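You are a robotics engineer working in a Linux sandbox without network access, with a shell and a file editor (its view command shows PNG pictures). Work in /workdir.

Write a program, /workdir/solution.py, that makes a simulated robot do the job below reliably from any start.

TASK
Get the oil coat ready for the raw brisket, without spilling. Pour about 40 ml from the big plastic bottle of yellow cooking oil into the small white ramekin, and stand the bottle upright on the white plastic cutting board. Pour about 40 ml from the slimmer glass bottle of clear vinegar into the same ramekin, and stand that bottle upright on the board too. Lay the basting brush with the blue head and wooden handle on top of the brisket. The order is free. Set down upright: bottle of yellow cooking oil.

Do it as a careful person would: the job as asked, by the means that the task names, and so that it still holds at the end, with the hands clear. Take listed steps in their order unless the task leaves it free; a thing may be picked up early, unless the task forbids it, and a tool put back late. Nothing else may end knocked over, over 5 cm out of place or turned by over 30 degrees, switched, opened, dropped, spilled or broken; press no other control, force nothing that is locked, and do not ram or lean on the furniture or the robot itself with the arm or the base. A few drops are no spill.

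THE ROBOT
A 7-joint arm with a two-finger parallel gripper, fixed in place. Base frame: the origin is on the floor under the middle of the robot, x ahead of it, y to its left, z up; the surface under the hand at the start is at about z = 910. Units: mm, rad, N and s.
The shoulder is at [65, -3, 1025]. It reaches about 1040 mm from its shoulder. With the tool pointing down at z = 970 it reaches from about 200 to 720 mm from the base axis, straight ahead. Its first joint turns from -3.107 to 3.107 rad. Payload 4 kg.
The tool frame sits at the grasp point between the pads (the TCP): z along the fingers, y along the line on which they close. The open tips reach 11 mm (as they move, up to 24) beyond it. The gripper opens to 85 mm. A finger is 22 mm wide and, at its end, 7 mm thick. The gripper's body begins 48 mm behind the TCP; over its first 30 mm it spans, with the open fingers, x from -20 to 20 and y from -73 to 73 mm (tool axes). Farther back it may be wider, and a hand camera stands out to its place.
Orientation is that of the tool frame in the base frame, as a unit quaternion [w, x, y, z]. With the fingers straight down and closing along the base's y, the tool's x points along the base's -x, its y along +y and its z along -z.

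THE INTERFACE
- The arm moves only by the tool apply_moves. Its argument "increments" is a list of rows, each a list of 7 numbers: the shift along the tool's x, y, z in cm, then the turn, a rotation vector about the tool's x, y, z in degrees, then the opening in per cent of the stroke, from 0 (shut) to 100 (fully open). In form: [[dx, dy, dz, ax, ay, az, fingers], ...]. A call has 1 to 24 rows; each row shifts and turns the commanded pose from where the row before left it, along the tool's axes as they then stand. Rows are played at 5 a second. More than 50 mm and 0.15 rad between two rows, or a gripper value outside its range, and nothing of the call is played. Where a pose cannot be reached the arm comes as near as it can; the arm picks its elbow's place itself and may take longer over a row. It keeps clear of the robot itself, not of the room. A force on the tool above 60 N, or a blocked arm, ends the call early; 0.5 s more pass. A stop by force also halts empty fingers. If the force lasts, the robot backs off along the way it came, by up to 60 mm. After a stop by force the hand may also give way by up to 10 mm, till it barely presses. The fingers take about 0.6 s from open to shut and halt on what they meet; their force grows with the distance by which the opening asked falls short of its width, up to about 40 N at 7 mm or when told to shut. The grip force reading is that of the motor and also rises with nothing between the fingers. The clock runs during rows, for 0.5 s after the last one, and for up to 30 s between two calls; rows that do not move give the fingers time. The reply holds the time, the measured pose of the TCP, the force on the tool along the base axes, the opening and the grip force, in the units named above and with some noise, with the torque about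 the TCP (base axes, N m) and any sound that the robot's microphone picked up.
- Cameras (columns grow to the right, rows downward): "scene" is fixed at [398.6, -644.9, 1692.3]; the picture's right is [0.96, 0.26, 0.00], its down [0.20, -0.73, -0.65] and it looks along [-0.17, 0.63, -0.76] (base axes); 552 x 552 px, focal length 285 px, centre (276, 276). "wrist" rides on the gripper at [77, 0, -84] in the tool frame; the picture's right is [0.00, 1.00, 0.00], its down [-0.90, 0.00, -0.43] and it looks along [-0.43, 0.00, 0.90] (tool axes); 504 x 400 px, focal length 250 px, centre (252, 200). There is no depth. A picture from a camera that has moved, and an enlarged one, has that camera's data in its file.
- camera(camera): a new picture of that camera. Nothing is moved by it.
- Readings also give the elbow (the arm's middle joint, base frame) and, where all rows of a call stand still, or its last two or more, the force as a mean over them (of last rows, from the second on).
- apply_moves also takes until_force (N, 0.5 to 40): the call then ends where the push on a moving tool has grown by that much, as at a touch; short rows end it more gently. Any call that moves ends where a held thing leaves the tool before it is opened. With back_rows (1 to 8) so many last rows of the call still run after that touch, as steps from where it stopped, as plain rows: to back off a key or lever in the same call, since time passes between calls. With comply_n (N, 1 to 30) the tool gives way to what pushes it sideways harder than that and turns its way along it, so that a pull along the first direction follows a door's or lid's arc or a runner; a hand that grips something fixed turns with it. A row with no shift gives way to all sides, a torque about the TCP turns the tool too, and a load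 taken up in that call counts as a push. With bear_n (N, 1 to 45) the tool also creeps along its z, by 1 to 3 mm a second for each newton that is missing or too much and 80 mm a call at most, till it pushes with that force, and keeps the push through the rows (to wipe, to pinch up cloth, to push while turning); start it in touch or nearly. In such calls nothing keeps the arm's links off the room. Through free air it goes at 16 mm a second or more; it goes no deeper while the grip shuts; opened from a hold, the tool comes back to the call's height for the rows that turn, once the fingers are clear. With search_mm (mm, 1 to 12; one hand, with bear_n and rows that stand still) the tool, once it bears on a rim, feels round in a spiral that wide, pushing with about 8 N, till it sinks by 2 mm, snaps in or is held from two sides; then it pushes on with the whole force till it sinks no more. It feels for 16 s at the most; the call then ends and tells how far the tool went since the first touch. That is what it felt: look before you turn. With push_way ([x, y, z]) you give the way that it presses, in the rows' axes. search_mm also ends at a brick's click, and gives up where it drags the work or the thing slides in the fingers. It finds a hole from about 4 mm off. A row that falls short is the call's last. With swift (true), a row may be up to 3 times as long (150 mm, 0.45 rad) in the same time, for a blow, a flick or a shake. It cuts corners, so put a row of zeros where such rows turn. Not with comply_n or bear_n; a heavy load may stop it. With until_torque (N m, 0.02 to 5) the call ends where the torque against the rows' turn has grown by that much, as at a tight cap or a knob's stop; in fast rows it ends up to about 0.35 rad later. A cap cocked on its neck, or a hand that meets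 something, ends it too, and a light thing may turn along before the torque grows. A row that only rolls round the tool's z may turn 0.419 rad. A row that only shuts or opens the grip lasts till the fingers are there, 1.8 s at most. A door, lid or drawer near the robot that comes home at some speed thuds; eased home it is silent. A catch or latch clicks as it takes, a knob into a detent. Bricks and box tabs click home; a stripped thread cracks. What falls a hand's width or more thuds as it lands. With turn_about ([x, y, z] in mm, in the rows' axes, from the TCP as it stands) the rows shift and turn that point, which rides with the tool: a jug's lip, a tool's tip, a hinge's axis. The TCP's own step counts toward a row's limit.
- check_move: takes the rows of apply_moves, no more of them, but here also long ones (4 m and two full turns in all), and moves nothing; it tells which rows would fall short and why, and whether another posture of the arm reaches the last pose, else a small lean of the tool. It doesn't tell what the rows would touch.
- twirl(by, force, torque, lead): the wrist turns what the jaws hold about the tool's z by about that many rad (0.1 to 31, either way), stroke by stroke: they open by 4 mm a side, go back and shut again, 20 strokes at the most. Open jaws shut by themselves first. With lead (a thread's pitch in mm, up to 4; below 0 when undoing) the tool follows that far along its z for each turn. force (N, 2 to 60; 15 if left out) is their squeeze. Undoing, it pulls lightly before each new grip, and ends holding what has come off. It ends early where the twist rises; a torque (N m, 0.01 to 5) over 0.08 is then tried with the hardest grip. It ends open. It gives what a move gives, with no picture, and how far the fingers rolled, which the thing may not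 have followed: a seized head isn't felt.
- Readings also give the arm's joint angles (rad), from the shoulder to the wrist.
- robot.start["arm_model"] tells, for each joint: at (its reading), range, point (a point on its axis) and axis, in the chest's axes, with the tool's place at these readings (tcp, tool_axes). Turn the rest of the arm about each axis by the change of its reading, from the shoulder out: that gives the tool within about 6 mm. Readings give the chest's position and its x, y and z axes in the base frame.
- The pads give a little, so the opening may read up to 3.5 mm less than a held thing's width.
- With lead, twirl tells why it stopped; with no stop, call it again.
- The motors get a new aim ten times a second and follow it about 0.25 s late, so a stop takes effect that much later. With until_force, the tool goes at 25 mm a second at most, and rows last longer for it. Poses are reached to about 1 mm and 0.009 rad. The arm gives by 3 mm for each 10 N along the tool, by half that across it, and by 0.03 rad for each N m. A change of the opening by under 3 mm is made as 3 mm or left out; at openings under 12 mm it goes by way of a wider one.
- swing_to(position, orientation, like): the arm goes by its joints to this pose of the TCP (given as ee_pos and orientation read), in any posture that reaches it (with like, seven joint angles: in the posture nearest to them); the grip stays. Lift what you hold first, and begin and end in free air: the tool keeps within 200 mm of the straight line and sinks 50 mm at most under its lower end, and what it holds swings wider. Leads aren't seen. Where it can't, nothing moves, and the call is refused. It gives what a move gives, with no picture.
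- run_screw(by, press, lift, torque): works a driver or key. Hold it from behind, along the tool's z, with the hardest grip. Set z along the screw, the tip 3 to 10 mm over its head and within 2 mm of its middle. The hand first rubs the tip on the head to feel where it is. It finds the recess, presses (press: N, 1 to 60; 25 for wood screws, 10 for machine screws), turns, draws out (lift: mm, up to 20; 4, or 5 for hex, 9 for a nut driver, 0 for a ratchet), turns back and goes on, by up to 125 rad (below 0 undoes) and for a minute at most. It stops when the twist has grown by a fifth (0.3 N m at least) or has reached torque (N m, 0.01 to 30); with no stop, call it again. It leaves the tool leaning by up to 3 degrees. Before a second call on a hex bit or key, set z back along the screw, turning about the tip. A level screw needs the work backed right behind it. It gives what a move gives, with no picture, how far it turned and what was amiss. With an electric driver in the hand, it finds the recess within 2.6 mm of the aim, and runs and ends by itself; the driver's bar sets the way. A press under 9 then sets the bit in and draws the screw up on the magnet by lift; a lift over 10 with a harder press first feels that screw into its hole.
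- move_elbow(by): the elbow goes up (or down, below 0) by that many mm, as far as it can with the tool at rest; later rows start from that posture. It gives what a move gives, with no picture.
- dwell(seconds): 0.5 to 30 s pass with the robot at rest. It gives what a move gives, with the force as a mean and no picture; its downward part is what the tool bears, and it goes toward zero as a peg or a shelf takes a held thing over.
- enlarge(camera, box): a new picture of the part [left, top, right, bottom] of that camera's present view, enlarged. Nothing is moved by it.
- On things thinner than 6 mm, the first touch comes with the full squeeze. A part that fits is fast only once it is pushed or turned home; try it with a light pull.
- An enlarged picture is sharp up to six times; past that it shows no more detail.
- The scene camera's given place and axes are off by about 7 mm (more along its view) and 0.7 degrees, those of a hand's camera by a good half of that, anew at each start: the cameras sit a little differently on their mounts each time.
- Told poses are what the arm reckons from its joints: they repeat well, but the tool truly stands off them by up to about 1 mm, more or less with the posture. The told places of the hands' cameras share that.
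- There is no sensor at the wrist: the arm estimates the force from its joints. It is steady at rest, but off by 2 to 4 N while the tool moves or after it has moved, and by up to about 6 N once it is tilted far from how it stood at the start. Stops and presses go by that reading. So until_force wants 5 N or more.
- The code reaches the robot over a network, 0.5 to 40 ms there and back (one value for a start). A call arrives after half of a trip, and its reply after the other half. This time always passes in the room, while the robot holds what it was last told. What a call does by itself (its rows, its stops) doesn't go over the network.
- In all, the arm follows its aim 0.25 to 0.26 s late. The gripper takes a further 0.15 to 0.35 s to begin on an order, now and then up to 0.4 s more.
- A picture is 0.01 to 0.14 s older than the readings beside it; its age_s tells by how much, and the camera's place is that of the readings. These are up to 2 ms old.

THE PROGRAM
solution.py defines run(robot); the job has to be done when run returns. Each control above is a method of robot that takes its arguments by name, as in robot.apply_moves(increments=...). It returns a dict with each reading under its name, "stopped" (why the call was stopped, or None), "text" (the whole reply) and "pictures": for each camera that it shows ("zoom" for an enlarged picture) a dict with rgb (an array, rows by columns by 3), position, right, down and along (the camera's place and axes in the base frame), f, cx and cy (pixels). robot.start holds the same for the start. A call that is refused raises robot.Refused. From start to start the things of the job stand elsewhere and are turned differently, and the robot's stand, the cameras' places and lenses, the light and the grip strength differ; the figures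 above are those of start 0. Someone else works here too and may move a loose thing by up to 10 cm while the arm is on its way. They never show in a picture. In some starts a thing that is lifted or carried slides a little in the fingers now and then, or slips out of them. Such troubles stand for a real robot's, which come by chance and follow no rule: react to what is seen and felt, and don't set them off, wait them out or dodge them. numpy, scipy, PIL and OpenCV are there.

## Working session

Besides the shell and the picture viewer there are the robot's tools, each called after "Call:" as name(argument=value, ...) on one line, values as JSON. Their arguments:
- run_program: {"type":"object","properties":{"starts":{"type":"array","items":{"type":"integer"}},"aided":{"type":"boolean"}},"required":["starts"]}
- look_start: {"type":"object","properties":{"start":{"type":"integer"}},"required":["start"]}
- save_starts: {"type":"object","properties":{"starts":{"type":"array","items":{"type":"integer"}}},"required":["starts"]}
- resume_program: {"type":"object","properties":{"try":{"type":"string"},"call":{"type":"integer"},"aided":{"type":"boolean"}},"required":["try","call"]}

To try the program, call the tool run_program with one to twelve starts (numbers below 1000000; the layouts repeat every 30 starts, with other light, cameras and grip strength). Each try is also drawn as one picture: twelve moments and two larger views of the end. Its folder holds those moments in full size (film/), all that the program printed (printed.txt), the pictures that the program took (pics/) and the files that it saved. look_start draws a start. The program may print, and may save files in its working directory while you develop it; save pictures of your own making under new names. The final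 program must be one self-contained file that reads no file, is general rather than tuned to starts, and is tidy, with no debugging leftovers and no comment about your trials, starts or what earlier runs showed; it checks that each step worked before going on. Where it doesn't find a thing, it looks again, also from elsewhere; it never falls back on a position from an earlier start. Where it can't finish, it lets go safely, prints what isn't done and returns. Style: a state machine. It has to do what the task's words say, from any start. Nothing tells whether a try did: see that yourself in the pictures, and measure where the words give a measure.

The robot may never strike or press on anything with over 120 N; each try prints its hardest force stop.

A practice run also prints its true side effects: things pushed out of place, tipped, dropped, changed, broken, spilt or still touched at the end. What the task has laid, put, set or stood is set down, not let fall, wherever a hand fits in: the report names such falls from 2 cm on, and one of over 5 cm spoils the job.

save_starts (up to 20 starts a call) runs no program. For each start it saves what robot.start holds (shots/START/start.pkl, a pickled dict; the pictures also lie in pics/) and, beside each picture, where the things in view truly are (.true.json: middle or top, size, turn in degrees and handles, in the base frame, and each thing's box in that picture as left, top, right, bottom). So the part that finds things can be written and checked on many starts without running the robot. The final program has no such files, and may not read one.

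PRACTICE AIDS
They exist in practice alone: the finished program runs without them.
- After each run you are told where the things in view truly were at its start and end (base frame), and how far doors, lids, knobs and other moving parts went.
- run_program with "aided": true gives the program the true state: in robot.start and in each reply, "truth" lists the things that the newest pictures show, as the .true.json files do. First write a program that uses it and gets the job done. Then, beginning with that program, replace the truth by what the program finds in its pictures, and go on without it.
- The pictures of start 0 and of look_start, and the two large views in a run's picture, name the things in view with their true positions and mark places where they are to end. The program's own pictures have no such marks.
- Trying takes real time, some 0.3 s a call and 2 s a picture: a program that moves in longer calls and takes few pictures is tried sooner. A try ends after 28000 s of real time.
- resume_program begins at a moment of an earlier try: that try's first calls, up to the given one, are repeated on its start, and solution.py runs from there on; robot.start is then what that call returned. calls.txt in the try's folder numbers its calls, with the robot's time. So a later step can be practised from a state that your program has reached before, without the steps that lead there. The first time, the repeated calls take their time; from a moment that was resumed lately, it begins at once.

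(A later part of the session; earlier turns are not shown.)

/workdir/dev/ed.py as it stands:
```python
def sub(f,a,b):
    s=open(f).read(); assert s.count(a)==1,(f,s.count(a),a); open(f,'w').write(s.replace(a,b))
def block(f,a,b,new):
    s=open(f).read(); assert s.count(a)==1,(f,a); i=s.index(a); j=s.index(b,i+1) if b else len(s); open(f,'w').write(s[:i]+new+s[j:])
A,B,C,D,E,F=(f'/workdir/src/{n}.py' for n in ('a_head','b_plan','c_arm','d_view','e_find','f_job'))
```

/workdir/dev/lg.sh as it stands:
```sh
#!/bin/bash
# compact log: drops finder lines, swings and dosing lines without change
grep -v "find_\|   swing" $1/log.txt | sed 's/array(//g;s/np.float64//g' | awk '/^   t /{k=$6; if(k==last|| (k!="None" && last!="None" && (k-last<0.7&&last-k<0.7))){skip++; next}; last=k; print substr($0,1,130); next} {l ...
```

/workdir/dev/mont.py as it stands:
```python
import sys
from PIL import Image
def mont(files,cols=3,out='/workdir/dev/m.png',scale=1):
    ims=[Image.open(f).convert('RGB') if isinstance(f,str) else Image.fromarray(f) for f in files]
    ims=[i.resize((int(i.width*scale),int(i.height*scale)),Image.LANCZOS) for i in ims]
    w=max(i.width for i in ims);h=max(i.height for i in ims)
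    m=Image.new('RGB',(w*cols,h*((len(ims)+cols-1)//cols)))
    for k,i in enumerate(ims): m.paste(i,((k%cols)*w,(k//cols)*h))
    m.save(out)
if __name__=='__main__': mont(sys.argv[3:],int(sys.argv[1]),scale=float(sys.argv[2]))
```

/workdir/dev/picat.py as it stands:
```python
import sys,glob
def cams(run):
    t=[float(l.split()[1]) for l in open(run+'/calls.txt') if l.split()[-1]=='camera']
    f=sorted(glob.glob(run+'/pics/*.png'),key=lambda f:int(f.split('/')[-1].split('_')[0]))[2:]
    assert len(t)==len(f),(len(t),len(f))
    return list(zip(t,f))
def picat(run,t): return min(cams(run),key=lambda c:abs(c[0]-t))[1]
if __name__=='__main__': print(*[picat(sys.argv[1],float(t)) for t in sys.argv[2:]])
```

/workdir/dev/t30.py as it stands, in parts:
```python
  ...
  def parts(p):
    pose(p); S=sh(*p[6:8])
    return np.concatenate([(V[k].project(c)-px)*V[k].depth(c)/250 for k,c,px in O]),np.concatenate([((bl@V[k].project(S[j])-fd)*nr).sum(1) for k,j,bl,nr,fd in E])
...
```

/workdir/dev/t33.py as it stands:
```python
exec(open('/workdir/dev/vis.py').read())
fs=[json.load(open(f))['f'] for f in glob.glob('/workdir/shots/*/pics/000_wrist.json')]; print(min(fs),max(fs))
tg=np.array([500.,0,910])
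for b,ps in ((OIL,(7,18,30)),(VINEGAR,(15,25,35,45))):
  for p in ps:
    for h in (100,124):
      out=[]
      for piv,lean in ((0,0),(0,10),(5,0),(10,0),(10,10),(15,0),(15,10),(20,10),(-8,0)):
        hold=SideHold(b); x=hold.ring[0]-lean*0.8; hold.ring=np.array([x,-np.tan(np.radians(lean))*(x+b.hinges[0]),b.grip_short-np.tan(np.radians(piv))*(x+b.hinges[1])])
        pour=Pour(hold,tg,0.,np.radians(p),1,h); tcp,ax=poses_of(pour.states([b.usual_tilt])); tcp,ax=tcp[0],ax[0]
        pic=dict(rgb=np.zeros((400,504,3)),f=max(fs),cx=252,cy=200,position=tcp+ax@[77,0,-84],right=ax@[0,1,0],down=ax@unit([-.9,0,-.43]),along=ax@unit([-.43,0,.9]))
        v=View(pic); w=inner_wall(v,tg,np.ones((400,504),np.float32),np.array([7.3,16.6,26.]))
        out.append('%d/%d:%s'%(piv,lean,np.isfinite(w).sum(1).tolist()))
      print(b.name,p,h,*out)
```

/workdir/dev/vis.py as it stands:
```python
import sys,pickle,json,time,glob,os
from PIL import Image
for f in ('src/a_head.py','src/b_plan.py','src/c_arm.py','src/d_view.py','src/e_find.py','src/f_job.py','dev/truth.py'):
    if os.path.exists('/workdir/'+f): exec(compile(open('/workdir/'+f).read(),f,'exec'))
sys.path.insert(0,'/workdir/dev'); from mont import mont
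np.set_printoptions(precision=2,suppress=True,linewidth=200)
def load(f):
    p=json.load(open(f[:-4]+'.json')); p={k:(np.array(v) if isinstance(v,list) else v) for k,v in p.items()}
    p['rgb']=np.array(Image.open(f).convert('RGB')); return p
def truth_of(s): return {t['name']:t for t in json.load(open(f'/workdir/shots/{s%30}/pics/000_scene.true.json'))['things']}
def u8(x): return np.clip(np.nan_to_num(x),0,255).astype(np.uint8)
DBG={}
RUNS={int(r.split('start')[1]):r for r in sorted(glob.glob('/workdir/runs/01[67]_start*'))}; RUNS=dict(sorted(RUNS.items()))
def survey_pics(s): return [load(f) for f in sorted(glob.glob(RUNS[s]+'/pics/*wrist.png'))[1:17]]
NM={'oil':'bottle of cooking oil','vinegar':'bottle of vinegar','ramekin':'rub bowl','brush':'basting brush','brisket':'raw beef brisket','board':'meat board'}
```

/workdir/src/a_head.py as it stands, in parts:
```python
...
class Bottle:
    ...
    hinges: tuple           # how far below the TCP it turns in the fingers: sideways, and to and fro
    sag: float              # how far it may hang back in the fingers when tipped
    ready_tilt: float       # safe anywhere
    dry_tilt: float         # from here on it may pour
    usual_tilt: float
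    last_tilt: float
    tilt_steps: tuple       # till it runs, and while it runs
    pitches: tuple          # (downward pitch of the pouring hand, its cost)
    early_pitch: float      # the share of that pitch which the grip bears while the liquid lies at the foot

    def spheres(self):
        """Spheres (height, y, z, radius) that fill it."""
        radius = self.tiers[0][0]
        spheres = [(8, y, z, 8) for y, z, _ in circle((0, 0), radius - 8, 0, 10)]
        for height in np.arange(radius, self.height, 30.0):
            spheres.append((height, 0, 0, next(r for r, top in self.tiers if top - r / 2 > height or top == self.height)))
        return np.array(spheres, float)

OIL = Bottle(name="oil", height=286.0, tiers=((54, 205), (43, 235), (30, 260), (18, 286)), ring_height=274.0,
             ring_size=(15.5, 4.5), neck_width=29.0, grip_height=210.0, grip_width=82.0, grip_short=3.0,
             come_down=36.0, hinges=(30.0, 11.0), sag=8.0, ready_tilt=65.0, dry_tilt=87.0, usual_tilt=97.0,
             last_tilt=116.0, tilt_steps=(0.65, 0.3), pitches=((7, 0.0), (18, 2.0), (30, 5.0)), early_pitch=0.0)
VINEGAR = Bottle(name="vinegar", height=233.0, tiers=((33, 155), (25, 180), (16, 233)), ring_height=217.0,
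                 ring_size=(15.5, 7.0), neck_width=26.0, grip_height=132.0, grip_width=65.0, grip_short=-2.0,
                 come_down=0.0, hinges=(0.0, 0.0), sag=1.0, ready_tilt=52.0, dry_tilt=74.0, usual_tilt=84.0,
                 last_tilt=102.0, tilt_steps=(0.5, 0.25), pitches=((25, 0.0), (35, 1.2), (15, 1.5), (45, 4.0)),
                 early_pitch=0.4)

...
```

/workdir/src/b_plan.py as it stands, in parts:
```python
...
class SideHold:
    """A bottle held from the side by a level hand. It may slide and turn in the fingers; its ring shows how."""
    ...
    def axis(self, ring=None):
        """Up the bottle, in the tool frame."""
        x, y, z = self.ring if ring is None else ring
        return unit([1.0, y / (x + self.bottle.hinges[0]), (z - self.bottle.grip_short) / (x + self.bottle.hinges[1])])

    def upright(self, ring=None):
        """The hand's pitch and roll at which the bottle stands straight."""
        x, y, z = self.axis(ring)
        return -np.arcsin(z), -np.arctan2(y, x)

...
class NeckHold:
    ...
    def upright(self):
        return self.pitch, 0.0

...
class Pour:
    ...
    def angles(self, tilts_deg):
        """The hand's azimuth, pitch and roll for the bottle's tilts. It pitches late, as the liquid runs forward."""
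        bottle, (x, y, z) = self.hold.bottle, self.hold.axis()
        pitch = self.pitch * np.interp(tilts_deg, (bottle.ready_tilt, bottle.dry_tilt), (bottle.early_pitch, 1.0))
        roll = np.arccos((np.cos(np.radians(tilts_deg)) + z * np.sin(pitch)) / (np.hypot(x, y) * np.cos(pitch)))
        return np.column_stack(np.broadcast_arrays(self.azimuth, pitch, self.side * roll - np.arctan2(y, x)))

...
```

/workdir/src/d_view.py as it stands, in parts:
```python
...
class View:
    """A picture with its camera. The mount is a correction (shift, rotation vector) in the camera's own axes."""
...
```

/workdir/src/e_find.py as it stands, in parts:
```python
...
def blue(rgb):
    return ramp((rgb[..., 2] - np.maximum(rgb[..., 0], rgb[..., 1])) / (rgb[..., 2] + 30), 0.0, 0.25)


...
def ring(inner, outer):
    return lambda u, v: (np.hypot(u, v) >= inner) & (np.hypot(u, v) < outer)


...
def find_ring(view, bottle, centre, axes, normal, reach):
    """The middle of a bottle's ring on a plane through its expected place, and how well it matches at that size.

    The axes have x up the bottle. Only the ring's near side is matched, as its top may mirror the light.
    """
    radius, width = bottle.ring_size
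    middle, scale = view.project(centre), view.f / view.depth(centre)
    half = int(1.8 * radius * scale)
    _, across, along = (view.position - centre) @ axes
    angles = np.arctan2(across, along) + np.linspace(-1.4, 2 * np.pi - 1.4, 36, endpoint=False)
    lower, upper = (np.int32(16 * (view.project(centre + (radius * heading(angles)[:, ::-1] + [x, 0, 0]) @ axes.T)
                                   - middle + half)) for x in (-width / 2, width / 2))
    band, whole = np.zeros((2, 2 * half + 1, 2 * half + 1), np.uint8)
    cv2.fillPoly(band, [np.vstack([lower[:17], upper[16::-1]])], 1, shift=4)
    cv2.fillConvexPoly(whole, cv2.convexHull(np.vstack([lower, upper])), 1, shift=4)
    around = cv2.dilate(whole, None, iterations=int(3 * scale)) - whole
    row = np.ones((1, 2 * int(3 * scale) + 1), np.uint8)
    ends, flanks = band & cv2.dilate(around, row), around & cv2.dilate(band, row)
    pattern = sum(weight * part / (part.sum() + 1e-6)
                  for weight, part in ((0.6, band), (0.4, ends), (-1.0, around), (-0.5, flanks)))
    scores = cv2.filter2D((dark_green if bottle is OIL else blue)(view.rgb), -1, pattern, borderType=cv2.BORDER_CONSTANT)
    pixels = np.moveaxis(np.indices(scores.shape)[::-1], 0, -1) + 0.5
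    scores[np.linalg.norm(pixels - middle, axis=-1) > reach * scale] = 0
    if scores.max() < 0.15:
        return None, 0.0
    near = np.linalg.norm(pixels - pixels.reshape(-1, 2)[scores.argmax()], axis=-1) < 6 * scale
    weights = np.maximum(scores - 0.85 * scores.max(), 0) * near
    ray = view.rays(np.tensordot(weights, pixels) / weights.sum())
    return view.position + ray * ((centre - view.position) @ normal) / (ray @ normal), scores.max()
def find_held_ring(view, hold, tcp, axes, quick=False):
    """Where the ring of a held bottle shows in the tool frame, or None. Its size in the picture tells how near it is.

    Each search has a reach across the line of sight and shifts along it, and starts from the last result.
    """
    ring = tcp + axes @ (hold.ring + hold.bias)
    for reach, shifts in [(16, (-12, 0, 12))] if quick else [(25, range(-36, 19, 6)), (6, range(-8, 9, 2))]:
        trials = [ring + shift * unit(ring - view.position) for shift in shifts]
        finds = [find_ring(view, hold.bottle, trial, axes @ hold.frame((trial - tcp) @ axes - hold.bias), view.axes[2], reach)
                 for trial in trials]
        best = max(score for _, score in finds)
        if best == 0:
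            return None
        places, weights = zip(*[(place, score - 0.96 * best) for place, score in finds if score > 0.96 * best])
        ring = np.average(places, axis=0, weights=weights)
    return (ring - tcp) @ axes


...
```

```bash
cd /workdir; python3 dev/mont.py 3 0.8 $(python3 dev/picat.py runs/028_start4 173.8 179.3 225 346.6 375.8 498.3); dev/lg.sh runs/028_start4 150 | sed -n '/== grasp 154.7/,/== stand 230/p' | head -50;  python3 dev/t32.py runs/024_start25 runs/024_start3 runs/025_start2 2>&1 | sed -n '/vinegar/,/stand/p' | cut -c1-130
```

```text
== grasp 154.7 cpu 29
   ring [0.  0.1 2.1] 0.59 vs truth [0.  0.2 0.3]
   ring [-3.6  0.5  0. ] 0.47 vs truth [0.  0.7 0.3]
   ring [-0.2  0.3  0. ] 0.57 vs truth [0.  0.7 4.3]
   fingers 0 gap 63.3 tcp [ 206.2  364.7 1039. ] t 167.8
   hold ring [82.3  0.5 -4.1] upright [ 1.5 -0.3] bias [0. 0. 0.] gap 63.3 tilt 1.52 true ([-13. ,  -0.4,  -6.3]), 0) t 167.8
   hold ring [84.5 -0.2 -2.2] upright [0.1 0.2] bias [-2.8  0.5 -2.1] gap 63.3 tilt 0.21 true ([-12.5,  -0.1,  -5.8]), 0) t 169.6
== pour 169.6 cpu 29
   pour az [115.  25.] 1 100.0 gap [32.7] legs 1 cpu 0.0
   hold ring [83.7  0.1 -3.1] upright [ 0.8 -0. ] bias [-2.8  0.5 -2.1] gap 63.3 tilt 51.96 true ([-12.6,  -0.3,  -6.1]), 52) t 173.8
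   hold ring [84.1  6.6 15. ] upright [-11.4  -4.5] bias [-2.8  0.5 -2.1] gap 63.3 tilt 83.39 true ([-12.6,  -0.5,  -5.8]), 74) t 179.3
   ramekin [ 0.2 -3.5  3.2] 0.96 vs truth [-1.5 -3.9]
   t 182.8 tilt 74.05 ml 39.96 peak 0.96 gap 63.3 ring [84.1  6.6 15. ] ram [-0.1 -3.3  3.4] 0.96
   t 188.8 tilt 75.95 ml 40.75 peak 0.94 gap 63.3 ring [84.  12.1 26.1] ram [ 0.  -3.2  3.4] 0.96
   t 194.6 tilt 79.43 ml 41.51 peak 0.98 gap 63.3 ring [84.2 12.1 26.1] ram [-0.1 -3.4  3.2] 0.99
   t 203.9 tilt 85.12 ml 42.23 peak 1.0 gap 63.3 ring [84.2 11.6 26.1] ram [ 0.1 -3.2  3.1] 0.99
   t 208.1 tilt 87.42 ml 42.94 peak 0.99 gap 63.3 ring [84.  11.7 26. ] ram [ 0.2 -3.6  3.2] 0.99
   t 208.9 tilt 87.24 ml 42.22 peak 1.0 gap 63.3 ring [84.2 11.7 26.1] ram [ 0.1 -3.4  3. ] 0.98
!! pour Slid("the vinegar's neck is not where it should be in the hand") 230.9
== recover 230.9 cpu 35
== stand 230.9 cpu 35
  vinegar bias [-1.3  0.9 -0. ] true off [-0.  -0.1 -0.6]
   159.4 grasp [91.1  0.  -2. ] upright [-0. -0.] mid err [0. 0. 0.] tilt 0.1 true 0 cpu 0.30
   160.8 grasp [91.   0.2 -1.2] upright [-0.5 -0.1] mid err [ 0.8 -0.3  0.2] tilt 0.6 true 0 cpu 0.29
   165.2 pour  [90.9  0.3 -2.1] upright [ 0.  -0.2] mid err [ 0.2 -0.2  0.1] tilt 51.9 true 52 cpu 0.29
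   169.7 pour  [90.5  0.4 -2.2] upright [ 0.2 -0.3] mid err [ 0.  -0.6  0. ] tilt 73.1 true 73 cpu 0.28
   178.8 stand [ 89.9  -2.2 -13.6] upright [7.4 1.4] mid err [ 0.6 -0.1  1.5] tilt 7.3 true 0 cpu 0.34
  vinegar bias [-0.3  2.9  1.3] true off [ 0.  -0.2  0.3]
   279.2 grasp [90.7  0.  -2. ] upright [-0. -0.] mid err [0. 0. 0.] tilt 0.3 true 0 cpu 0.28
   280.6 grasp [91.   0.3 -1.8] upright [-0.1 -0.2] mid err [ 0.  -0.6  0.1] tilt 0.2 true 0 cpu 0.29
   287.9 pour  [89.6 -1.4 -1.7] upright [-0.2  0.9] mid err [ 0.1 -0.2  0.4] tilt 51.0 true 52 cpu 0.28
   292.4 pour  [89.6 -1.6 -0.6] upright [-0.9  1. ] mid err [ 0.9 -0.2  0.4] tilt 72.1 true 73 cpu 0.31
   295.8 pour  [89.6 -1.6 -0.8] upright [-0.8  1. ] mid err [ 0.5 -0.2 -0.3] tilt 72.7 true 74 cpu 0.28
   306.0 pour  [89.8 -1.7 -0.3] upright [-1.1  1.1] mid err [0.6 0.2 0.6] tilt 79.1 true 80 cpu 0.30
   315.9 stand [89.4 -0.9 -1.6] upright [-0.3  0.6] mid err [ 0.5 -0.6 -0. ] tilt 0.5 true 0 cpu 0.28
  vinegar bias [0.  3.2 1.6] true off [-0.  -0.4 -0.2]
   422.5 grasp [90.7  0.  -2. ] upright [-0. -0.] mid err [0. 0. 0.] tilt nan true 1 cpu 0.30
   423.9 grasp [91.3  0.1 -1.6] upright [-0.2 -0.1] mid err [ 0.8  0.2 -0.2] tilt 0.3 true 1 cpu 0.29
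   431.5 pour  [91.2 -0.1 -1.2] upright [-0.5  0.1] mid err [ 0.2 -0.8 -0.2] tilt 51.8 true 53 cpu 0.30
   435.9 pour  [91.4 -0.3 -1.1] upright [-0.6  0.2] mid err [ 0.8 -1.1  0.1] tilt 72.6 true 73 cpu 0.27
   436.8 pour  [91.2 -0.7 -1.2] upright [-0.5  0.4] mid err [ 0.9 -0.9  0.6] tilt 72.4 true 73 cpu 0.30
   445.7 stand [90.9 -0.1 -1.3] upright [-0.4  0. ] mid err [ 0.3 -0.4  0.2] tilt 0.5 true 1 cpu 0.28
  vinegar bias [-0.2  2.5  0.2] true off [-0.  -1.  -0.2]
   160.4 grasp [90.7  0.  -2. ] upright [-0. -0.] mid err [0. 0. 0.] tilt 0.3 true 0 cpu 0.26
   161.8 grasp [90.6  0.3 -1.4] upright [-0.4 -0.2] mid err [ 0.  -0.6 -0.3] tilt 0.4 true 0 cpu 0.27
   167.3 pour  [91.4 -2.1 11.6] upright [-8.5  1.3] mid err [ 2.  -0.6 -1.6] tilt 53.7 true 51 cpu 0.26
   171.7 pour  [89.9 -0.2 -0.9] upright [-0.7  0.1] mid err [-0.4 -0.7 -0.4] tilt 73.2 true 72 cpu 0.26
   179.0 pour  [90.  -0.7 -1.8] upright [-0.1  0.5] mid err [-0.4 -1.2 -0.3] tilt 76.8 true 76 cpu 0.26
   190.6 pour  [89.9 -0.7 -1.3] upright [-0.5  0.5] mid err [-0.9 -0.4 -0.5] tilt 83.8 true 83 cpu 0.27
   198.7 pour  [89.7 -0.5 -0.4] upright [-1.   0.3] mid err [-1.  -0.9 -1.2] tilt 86.0 true 85 cpu 0.26
   206.5 stand [ 89.1  -8.8 -39.8] upright [22.9  5.6] mid err [ 6.4 -0.2  1.1] tilt 23.5 true 0 cpu 0.35
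  vinegar bias [ -2.6  -5.4 -37.6] true off [-0.  -0.7  0.9]
   311.0 grasp [90.2  0.  -2. ] upright [-0. -0.] mid err [0. 0. 0.] tilt nan true 1 cpu 0.31
   312.4 grasp [89.1  0.9 -0.2] upright [-1.1 -0.6] mid err [-1.4 -0.6 -0.3] tilt 1.3 true 1 cpu 0.47
   317.6 pour  [87.5  9.1 23.6] upright [-16.2  -5.9] mid err [ 2.4 -0.8 -2.1] tilt 59.2 true 53 cpu 0.40
   322.1 pour  [89.   8.3 35.8] upright [-22.9  -5.3] mid err [ 7.8 -0.4 -1.3] tilt 79.2 true 74 cpu 0.29
   329.4 pour  [89.4  8.4 34.8] upright [-22.3  -5.4] mid err [ 7.8 -1.1 -1.7] tilt 82.3 true 77 cpu 0.26
   336.8 stand [87.5  3.5  9.9] upright [-7.7 -2.3] mid err [-2.2 -0.2 -1.9] tilt 8.0 true 1 cpu 0.29
  vinegar bias [-0.5  0.9  0.7] true off [ 0.  -0.1  0.5]
   438.6 grasp [90.9  0.  -2. ] upright [-0. -0.] mid err [0. 0. 0.] tilt 0.0 true 0 cpu 0.27
   440.0 grasp [91.2 -0.3 -2. ] upright [-0.   0.2] mid err [0.6 0.7 0.3] tilt 0.2 true 0 cpu 0.28
   446.0 pour  [90.8  0.5 -1.4] upright [-0.4 -0.3] mid err [0.6 0.7 0.1] tilt 52.2 true 52 cpu 0.26
   450.4 pour  [90.6  0.6 -1.3] upright [-0.4 -0.4] mid err [ 0.8 -0.2 -0.3] tilt 73.2 true 73 cpu 0.26
   460.9 pour  [91.   0.4 -1.3] upright [-0.4 -0.2] mid err [ 0.9 -0.3  0.4] tilt 78.8 true 79 cpu 0.26
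   472.4 pour  [90.4  0.3 -1. ] upright [-0.6 -0.2] mid err [ 1.4  0.6 -0.3] tilt 85.5 true 85 cpu 0.27
   475.7 pour  [90.8  0.6 -0. ] upright [-1.2 -0.4] mid err [ 0.8  0.1 -0.7] tilt 86.3 true 86 cpu 0.25
   483.4 stand [91.2 -0.  -2.1] upright [0.1 0. ] mid err [ 0.9  0.3 -0.4] tilt 0.1 true 0 cpu 0.26
```

View /workdir/dev/m.png

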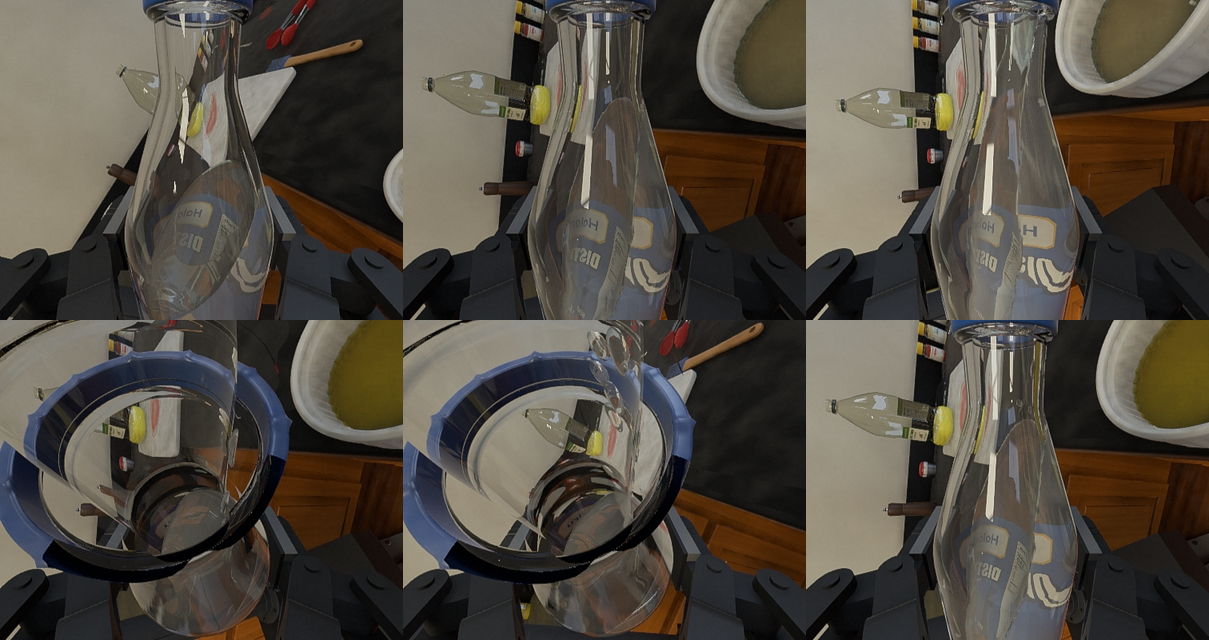

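```bash
cd /workdir; cat > dev/e8.py <<'E'
import sys; sys.path.insert(0,'dev')
from ed import *
sub(A,'grip_height=132.0','grip_height=127.0')
sub(A,'pitches=((7, 0.0), (18, 2.0), (30, 5.0)), early_pitch=0.0)','pitches=((0, 0.0), (8, 1.0), (18, 3.0), (30, 6.0)))')
sub(A,'''pitches=((25, 0.0), (35, 1.2), (15, 1.5), (45, 4.0)),
                 early_pitch=0.4)''','''pitches=((6, 0.0), (15, 1.0), (25, 2.5), (35, 6.0)))''')
sub(A,'''    early_pitch: float      # the share of that pitch which the grip bears while the liquid lies at the foot
''','')
sub(B,'(bottle.early_pitch, 1.0))','(0.0, 1.0))')
sub(E,'''    ends, flanks = band & cv2.dilate(around, row), around & cv2.dilate(band, row)
    pattern = sum(weight * part / (part.sum() + 1e-6)
                  for weight, part in ((0.6, band), (0.4, ends), (-1.0, around), (-0.5, flanks)))
''','''    parts = np.array([band, band & cv2.dilate(around, row), around, around & cv2.dilate(band, row)])
    shown = parts * (np.arange(2 * half + 1) - half + middle[1] > 0)[:, None]
    areas = np.maximum(shown.sum((1, 2)), 0.25 * parts.sum((1, 2)) + 1)
    pattern = np.tensordot([0.6, 0.4, -1.0, -0.5] / areas, shown, 1)
''')
sub(E,'''    The axes have x up the bottle. Only the ring's near side is matched, as its top may mirror the light.
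''','''    The axes have x up the bottle. Only the ring's near side is matched, as its top may mirror the light, and only
    as far as it lies below the picture's upper edge.
''')
sub(E,'''    """Where the ring of a held bottle shows in the tool frame, or None. Its size in the picture tells how near it is.
''','''    """Where the ring of a held bottle shows in the tool frame, and how well. Its size tells how near it is.
''')
sub(E,'''        if best == 0:
            return None
''','''        if best == 0:
            return None, 0.0
''')
sub(E,'''    return (ring - tcp) @ axes
''','''    return (ring - tcp) @ axes, best
''')
E
python3 dev/e8.py; cat > dev/t32.py <<'E'
exec(open('/workdir/dev/vis.py').read())
from picat import cams
np.set_printoptions(precision=1)
which=os.environ.get('B','oil vinegar').split()
for run in sys.argv[1:]:
  D=pickle.load(open(run+'/looks.pkl','rb')); C=cams(run); print(run); hold=None; n=0
  for i,d in enumerate(D[:len(C)]):
    nxt=D[i+1] if i+1<len(D) else d
    if abs(d['axes'][2,2])>0.69: hold=None; continue
    first=d['state']=='grasp' and d['bottle'] is None and nxt['bottle'] is not None
    if not first and (d['bottle'] is None or hold is None): hold=None; continue
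    n+=1
    if d['state']=='pour' and nxt['state']=='pour' and D[i-2]['state']=='pour' and n%25: continue
    if first: hold=SideHold(OIL if nxt['bottle']=='oil' else VINEGAR); out=[]
    if hold.bottle.name not in which: continue
    v=View(load(C[i][1]),d['mount'],d['balance'])
    b=hold.bottle; c,_,tilt=d['truth'][NM[b.name]]; mid=d['axes'].T@(c-d['tcp'])
    if first: hold.ring[0]=mid[0]+b.ring_height-b.height/2
    r,sc=find_held_ring(v,hold,d['tcp'],d['axes'])
    if r is None: print(' none',end=''); continue
    if first: hold.bias=r-hold.ring; print('\n ',b.name[:3],d['t'],'bias',hold.bias,end=': ')
    hold.ring=r-hold.bias
    print('%.0f/%.0f(e%.0f s%.2f)'%(*np.degrees(hold.upright()),np.degrees(np.arccos(min(1,(d['axes']@hold.axis())[2])))-tilt,sc),end=' ')
  print()
E
(B=vinegar python3 dev/t32.py runs/024_start* runs/025_start* runs/026_start{5,13,22} > /tmp/a.txt & B=vinegar python3 dev/t32.py runs/028_start* > /tmp/b.txt; wait); cat /tmp/a.txt /tmp/b.txt | grep -v '^$' | cut -c1-260
sed -i 's/(OIL,(7,18,30)),(VINEGAR,(15,25,35,45))/(OIL,(0,8)),(VINEGAR,(0,6,15))/' dev/t33.py; python3 dev/t33.py
```

```text
runs/024_start25
  vin 159.4 bias [-1.   0.9  0.3]: -0/-0(e0 s0.56) -1/-0(e1 s0.45) -0/-0(e-0 s0.60) 0/-0(e0 s0.62) 8/1(e7 s0.37) 
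  vin 279.2 bias [0.7 2.9 2.2]: -0/-0(e0 s0.66) 0/-0(e0 s0.64) 0/1(e-1 s0.57) 0/1(e-1 s0.55) -0/1(e-1 s0.55) -0/1(e-1 s0.55) 0/1(e0 s0.57) 
  vin 422.5 bias [1.  3.2 3. ]: -0/-0(e-1 s0.68) 0/-0(e-1 s0.66) -0/0(e-1 s0.72) -0/0(e-0 s0.72) -0/0(e-1 s0.73) 0/-0(e-1 s0.72) 
runs/024_start3
  vin 160.4 bias [-0.2  2.5  0.2]: -0/-0(e0 s0.48) -0/-0(e0 s0.49) -8/1(e3 s0.50) -1/0(e1 s0.50) -1/0(e1 s0.52) -1/0(e1 s0.51) 23/6(e24 s0.39) 
  vin 311.0 bias [ -2.8  -5.4 -38. ]: -0/-0(e-1 s0.39) -1/-1(e0 s0.31) -16/-6(e6 s0.38) -23/-5(e5 s0.51) -23/-5(e5 s0.51) -22/-5(e5 s0.50) -8/-2(e7 s0.32) 
  vin 438.6 bias [-0.5  0.9  0.7]: -0/-0(e0 s0.57) -0/0(e0 s0.56) -0/-0(e0 s0.53) -0/-0(e0 s0.55) -1/-0(e0 s0.53) -1/-0(e0 s0.48) -0/0(e0 s0.56) 
runs/025_start19
  vin 205.2 bias [ 7.3  6.1 27.6]: -0/-0(e0 s0.32) -15/2(e15 s0.37) -21/1(e12 s0.41) -13/2(e13 s0.43) 
  vin 411.6 bias [ 7.6  4.1 26.5]: -0/-0(e-1 s0.34) -13/-1(e12 s0.41) -22/-1(e14 s0.40) -16/-0(e15 s0.39) 
runs/025_start2
runs/026_start5
  vin 293.5 bias [-1.1  0.  -0.5]: -0/-0(e0 s0.59) 0/0(e0 s0.59) 0/0(e0 s0.51) 0/-0(e0 s0.53) 0/-1(e1 s0.56) 0/-1(e1 s0.57) 0/-0(e1 s0.57) 0/0(e0 s0.59) 
runs/026_start13
  vin 246.2 bias [-4.3  1.1  0.6]: -0/-0(e0 s0.48) -0/0(e0 s0.44) -12/2(e8 s0.58) -2/0(e1 s0.55) -3/0(e2 s0.55) -3/-0(e1 s0.54) -2/-0(e1 s0.55) 0/1(e1 s0.54) 
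runs/026_start22
  vin 205.2 bias [-0.8  1.   0.8]: -0/-0(e0 s0.83) 0/-0(e0 s0.80) 20/3(e-1 s0.72) 20/3(e-1 s0.72) 20/3(e-1 s0.67) 20/3(e-1 s0.70) 20/3(e-1 s0.72) 21/4(e-1 s0.73) 22/3(e-1 s0.72) 27/3(e1 s0.77) 27/3(e2 s0.78) 26/2(e2 s0.77) 26/0(e2 s0.80) 26/-0(e2 s0.78) 
runs/028_start14
  vin 318.8 bias [-1.3 -0.3  1.1]: -0/-0(e0 s0.57) -1/0(e1 s0.57) 0/-0(e1 s0.59) -0/-1(e1 s0.60) 1/-1(e0 s0.60) 1/-1(e1 s0.55) 1/-1(e0 s0.57) 1/-0(e0 s0.57) -0/0(e0 s0.57) 
runs/028_start19
  vin 191.5 bias [6.9 3.7 2.2]: -0/-0(e-1 s0.54) -0/0(e-1 s0.57) 1/-0(e-0 s0.57) 4/-0(e-1 s0.57) 11/-1(e-0 s0.68) 12/-1(e-1 s0.60) 11/-1(e0 s0.69) 12/-1(e0 s0.67) 12/0(e0 s0.70) 
runs/028_start2
  vin 181.1 bias [-0.8  1.   0.8]: -0/-0(e0 s0.40) -0/0(e0 s0.38) 5/1(e-1 s0.54) 4/2(e-1 s0.54) 3/2(e-1 s0.54) 4/2(e-1 s0.53) 4/1(e-1 s0.52) 5/1(e-0 s0.43) 
runs/028_start22
  vin 194.7 bias [-2.5  1.6  2.4]: -0/-0(e0 s0.59) 0/0(e0 s0.58) -0/2(e-1 s0.55) 7/4(e-1 s0.53) 6/4(e-0 s0.55) 6/4(e-1 s0.55) 7/3(e-2 s0.55) 8/2(e-0 s0.58) 
runs/028_start4
  vin 167.8 bias [-1.2  0.4 -3.2]: -0/-0(e0 s0.33) 0/0(e0 s0.28)  none none none none none none6/0(e5 s0.43) -0/1(e1 s0.59) 
  vin 331.6 bias [-1.2  3.6 -3.1]: -0/-0(e-1 s0.65) -0/0(e-1 s0.73) 2/0(e-0 s0.71) 10/8(e4 s0.25) 6/12(e6 s0.22) 0/22(e-1 s0.37) 0/20(e-14 s0.38) 15/1(e-0 s0.88) 14/1(e1 s0.66)  none none none none none none none13/-0(e8 s0.35) 
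runs/028_start8
  vin 219.0 bias [0.2 4.3 1. ]: -0/-0(e-1 s0.85) 17/3(e17 s0.34) 
  vin 312.6 bias [0.2 5.4 2.2]: -0/-0(e-1 s0.75) 18/1(e18 s0.39) 
  vin 409.1 bias [-0.1  4.1  0.3]: -0/-0(e-1 s0.89) 0/-0(e-1 s0.84) 11/3(e-2 s0.51) 12/3(e-3 s0.55) 12/3(e-3 s0.54) 12/3(e-2 s0.55) 23/4(e-2 s0.63) 27/1(e1 s0.75) 26/1(e-3 s0.73) 
249.5 249.5
oil 0 100 0/0:[49, 58, 67] 0/10:[26, 43, 57] 5/0:[53, 61, 68] 10/0:[48, 62, 70] 10/10:[41, 51, 62] 15/0:[28, 50, 63] 15/10:[41, 56, 67] 20/10:[28, 45, 60] -8/0:[42, 54, 65]
oil 0 124 0/0:[8, 50, 64] 0/10:[32, 48, 60] 5/0:[0, 28, 52] 10/0:[0, 0, 37] 10/10:[0, 24, 42] 15/0:[0, 0, 0] 15/10:[0, 0, 30] 20/10:[0, 0, 14] -8/0:[54, 62, 68]
oil 8 100 0/0:[60, 67, 72] 0/10:[45, 56, 67] 5/0:[61, 67, 73] 10/0:[63, 68, 73] 10/10:[50, 59, 68] 15/0:[50, 62, 71] 15/10:[54, 61, 69] 20/10:[45, 56, 68] -8/0:[58, 65, 73]
oil 8 124 0/0:[62, 69, 73] 0/10:[51, 59, 66] 5/0:[48, 59, 69] 10/0:[30, 45, 58] 10/10:[35, 48, 59] 15/0:[0, 28, 44] 15/10:[21, 36, 49] 20/10:[3, 22, 37] -8/0:[65, 71, 75]
vinegar 0 100 0/0:[0, 37, 42] 0/10:[20, 28, 35] 5/0:[0, 0, 38] 10/0:[0, 0, 0] 10/10:[0, 14, 33] 15/0:[0, 0, 0] 15/10:[0, 0, 15] 20/10:[0, 0, 0] -8/0:[32, 39, 45]
vinegar 0 124 0/0:[0, 0, 0] 0/10:[0, 0, 22] 5/0:[0, 0, 0] 10/0:[0, 0, 0] 10/10:[0, 0, 0] 15/0:[0, 0, 0] 15/10:[0, 0, 0] 20/10:[0, 0, 0] -8/0:[0, 0, 48]
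vinegar 6 100 0/0:[38, 42, 45] 0/10:[28, 34, 40] 5/0:[20, 40, 43] 10/0:[0, 0, 35] 10/10:[19, 33, 38] 15/0:[0, 0, 0] 15/10:[0, 16, 30] 20/10:[0, 0, 12] -8/0:[40, 45, 49]
vinegar 6 124 0/0:[0, 0, 43] 0/10:[16, 33, 43] 5/0:[0, 0, 0] 10/0:[0, 0, 0] 10/10:[0, 0, 6] 15/0:[0, 0, 0] 15/10:[0, 0, 0] 20/10:[0, 0, 0] -8/0:[41, 52, 56]
vinegar 15 100 0/0:[44, 47, 49] 0/10:[37, 42, 47] 5/0:[42, 44, 45] 10/0:[40, 42, 42] 10/10:[33, 37, 41] 15/0:[13, 27, 35] 15/10:[28, 35, 38] 20/10:[10, 21, 29] -8/0:[50, 52, 55]
vinegar 15 124 0/0:[52, 54, 54] 0/10:[42, 46, 49] 5/0:[38, 47, 51] 10/0:[0, 17, 35] 10/10:[21, 31, 39] 15/0:[0, 0, 0] 15/10:[0, 12, 22] 20/10:[0, 0, 1] -8/0:[59, 60, 62]
```

```bash
cd /workdir; cat > dev/t37.py <<'E'
exec(open('/workdir/dev/vis.py').read())
from picat import cams
ims=[]
for a in sys.argv[1:]:
    if not a[0].isdigit(): run=a; D=pickle.load(open(run+'/looks.pkl','rb')); C=cams(run); continue
    i=int(np.argmin([abs(t-float(a)) for t,f in C])); d=D[i]; v=View(load(C[i][1]),d['mount'],d['balance'])
    crop=v.rgb[:150,120:390]; im=np.vstack([u8(crop),u8(np.dstack([blue(crop)]*3)*255)]); cv2.putText(im,run[5:]+' '+a,(5,290),0,0.5,(0,255,255),1); ims.append(im)
mont(ims,5,scale=1)
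E
python3 dev/t37.py runs/024_start3 160.4 167.3 206.5 311 322.1 runs/026_start13 246.2 252.5 runs/028_start8 219 221.4 314.2 runs/028_start4 167.8 173.8 179.3 runs/024_start25 178.8 runs/028_start2 182.7
```

```text
(no output)
```

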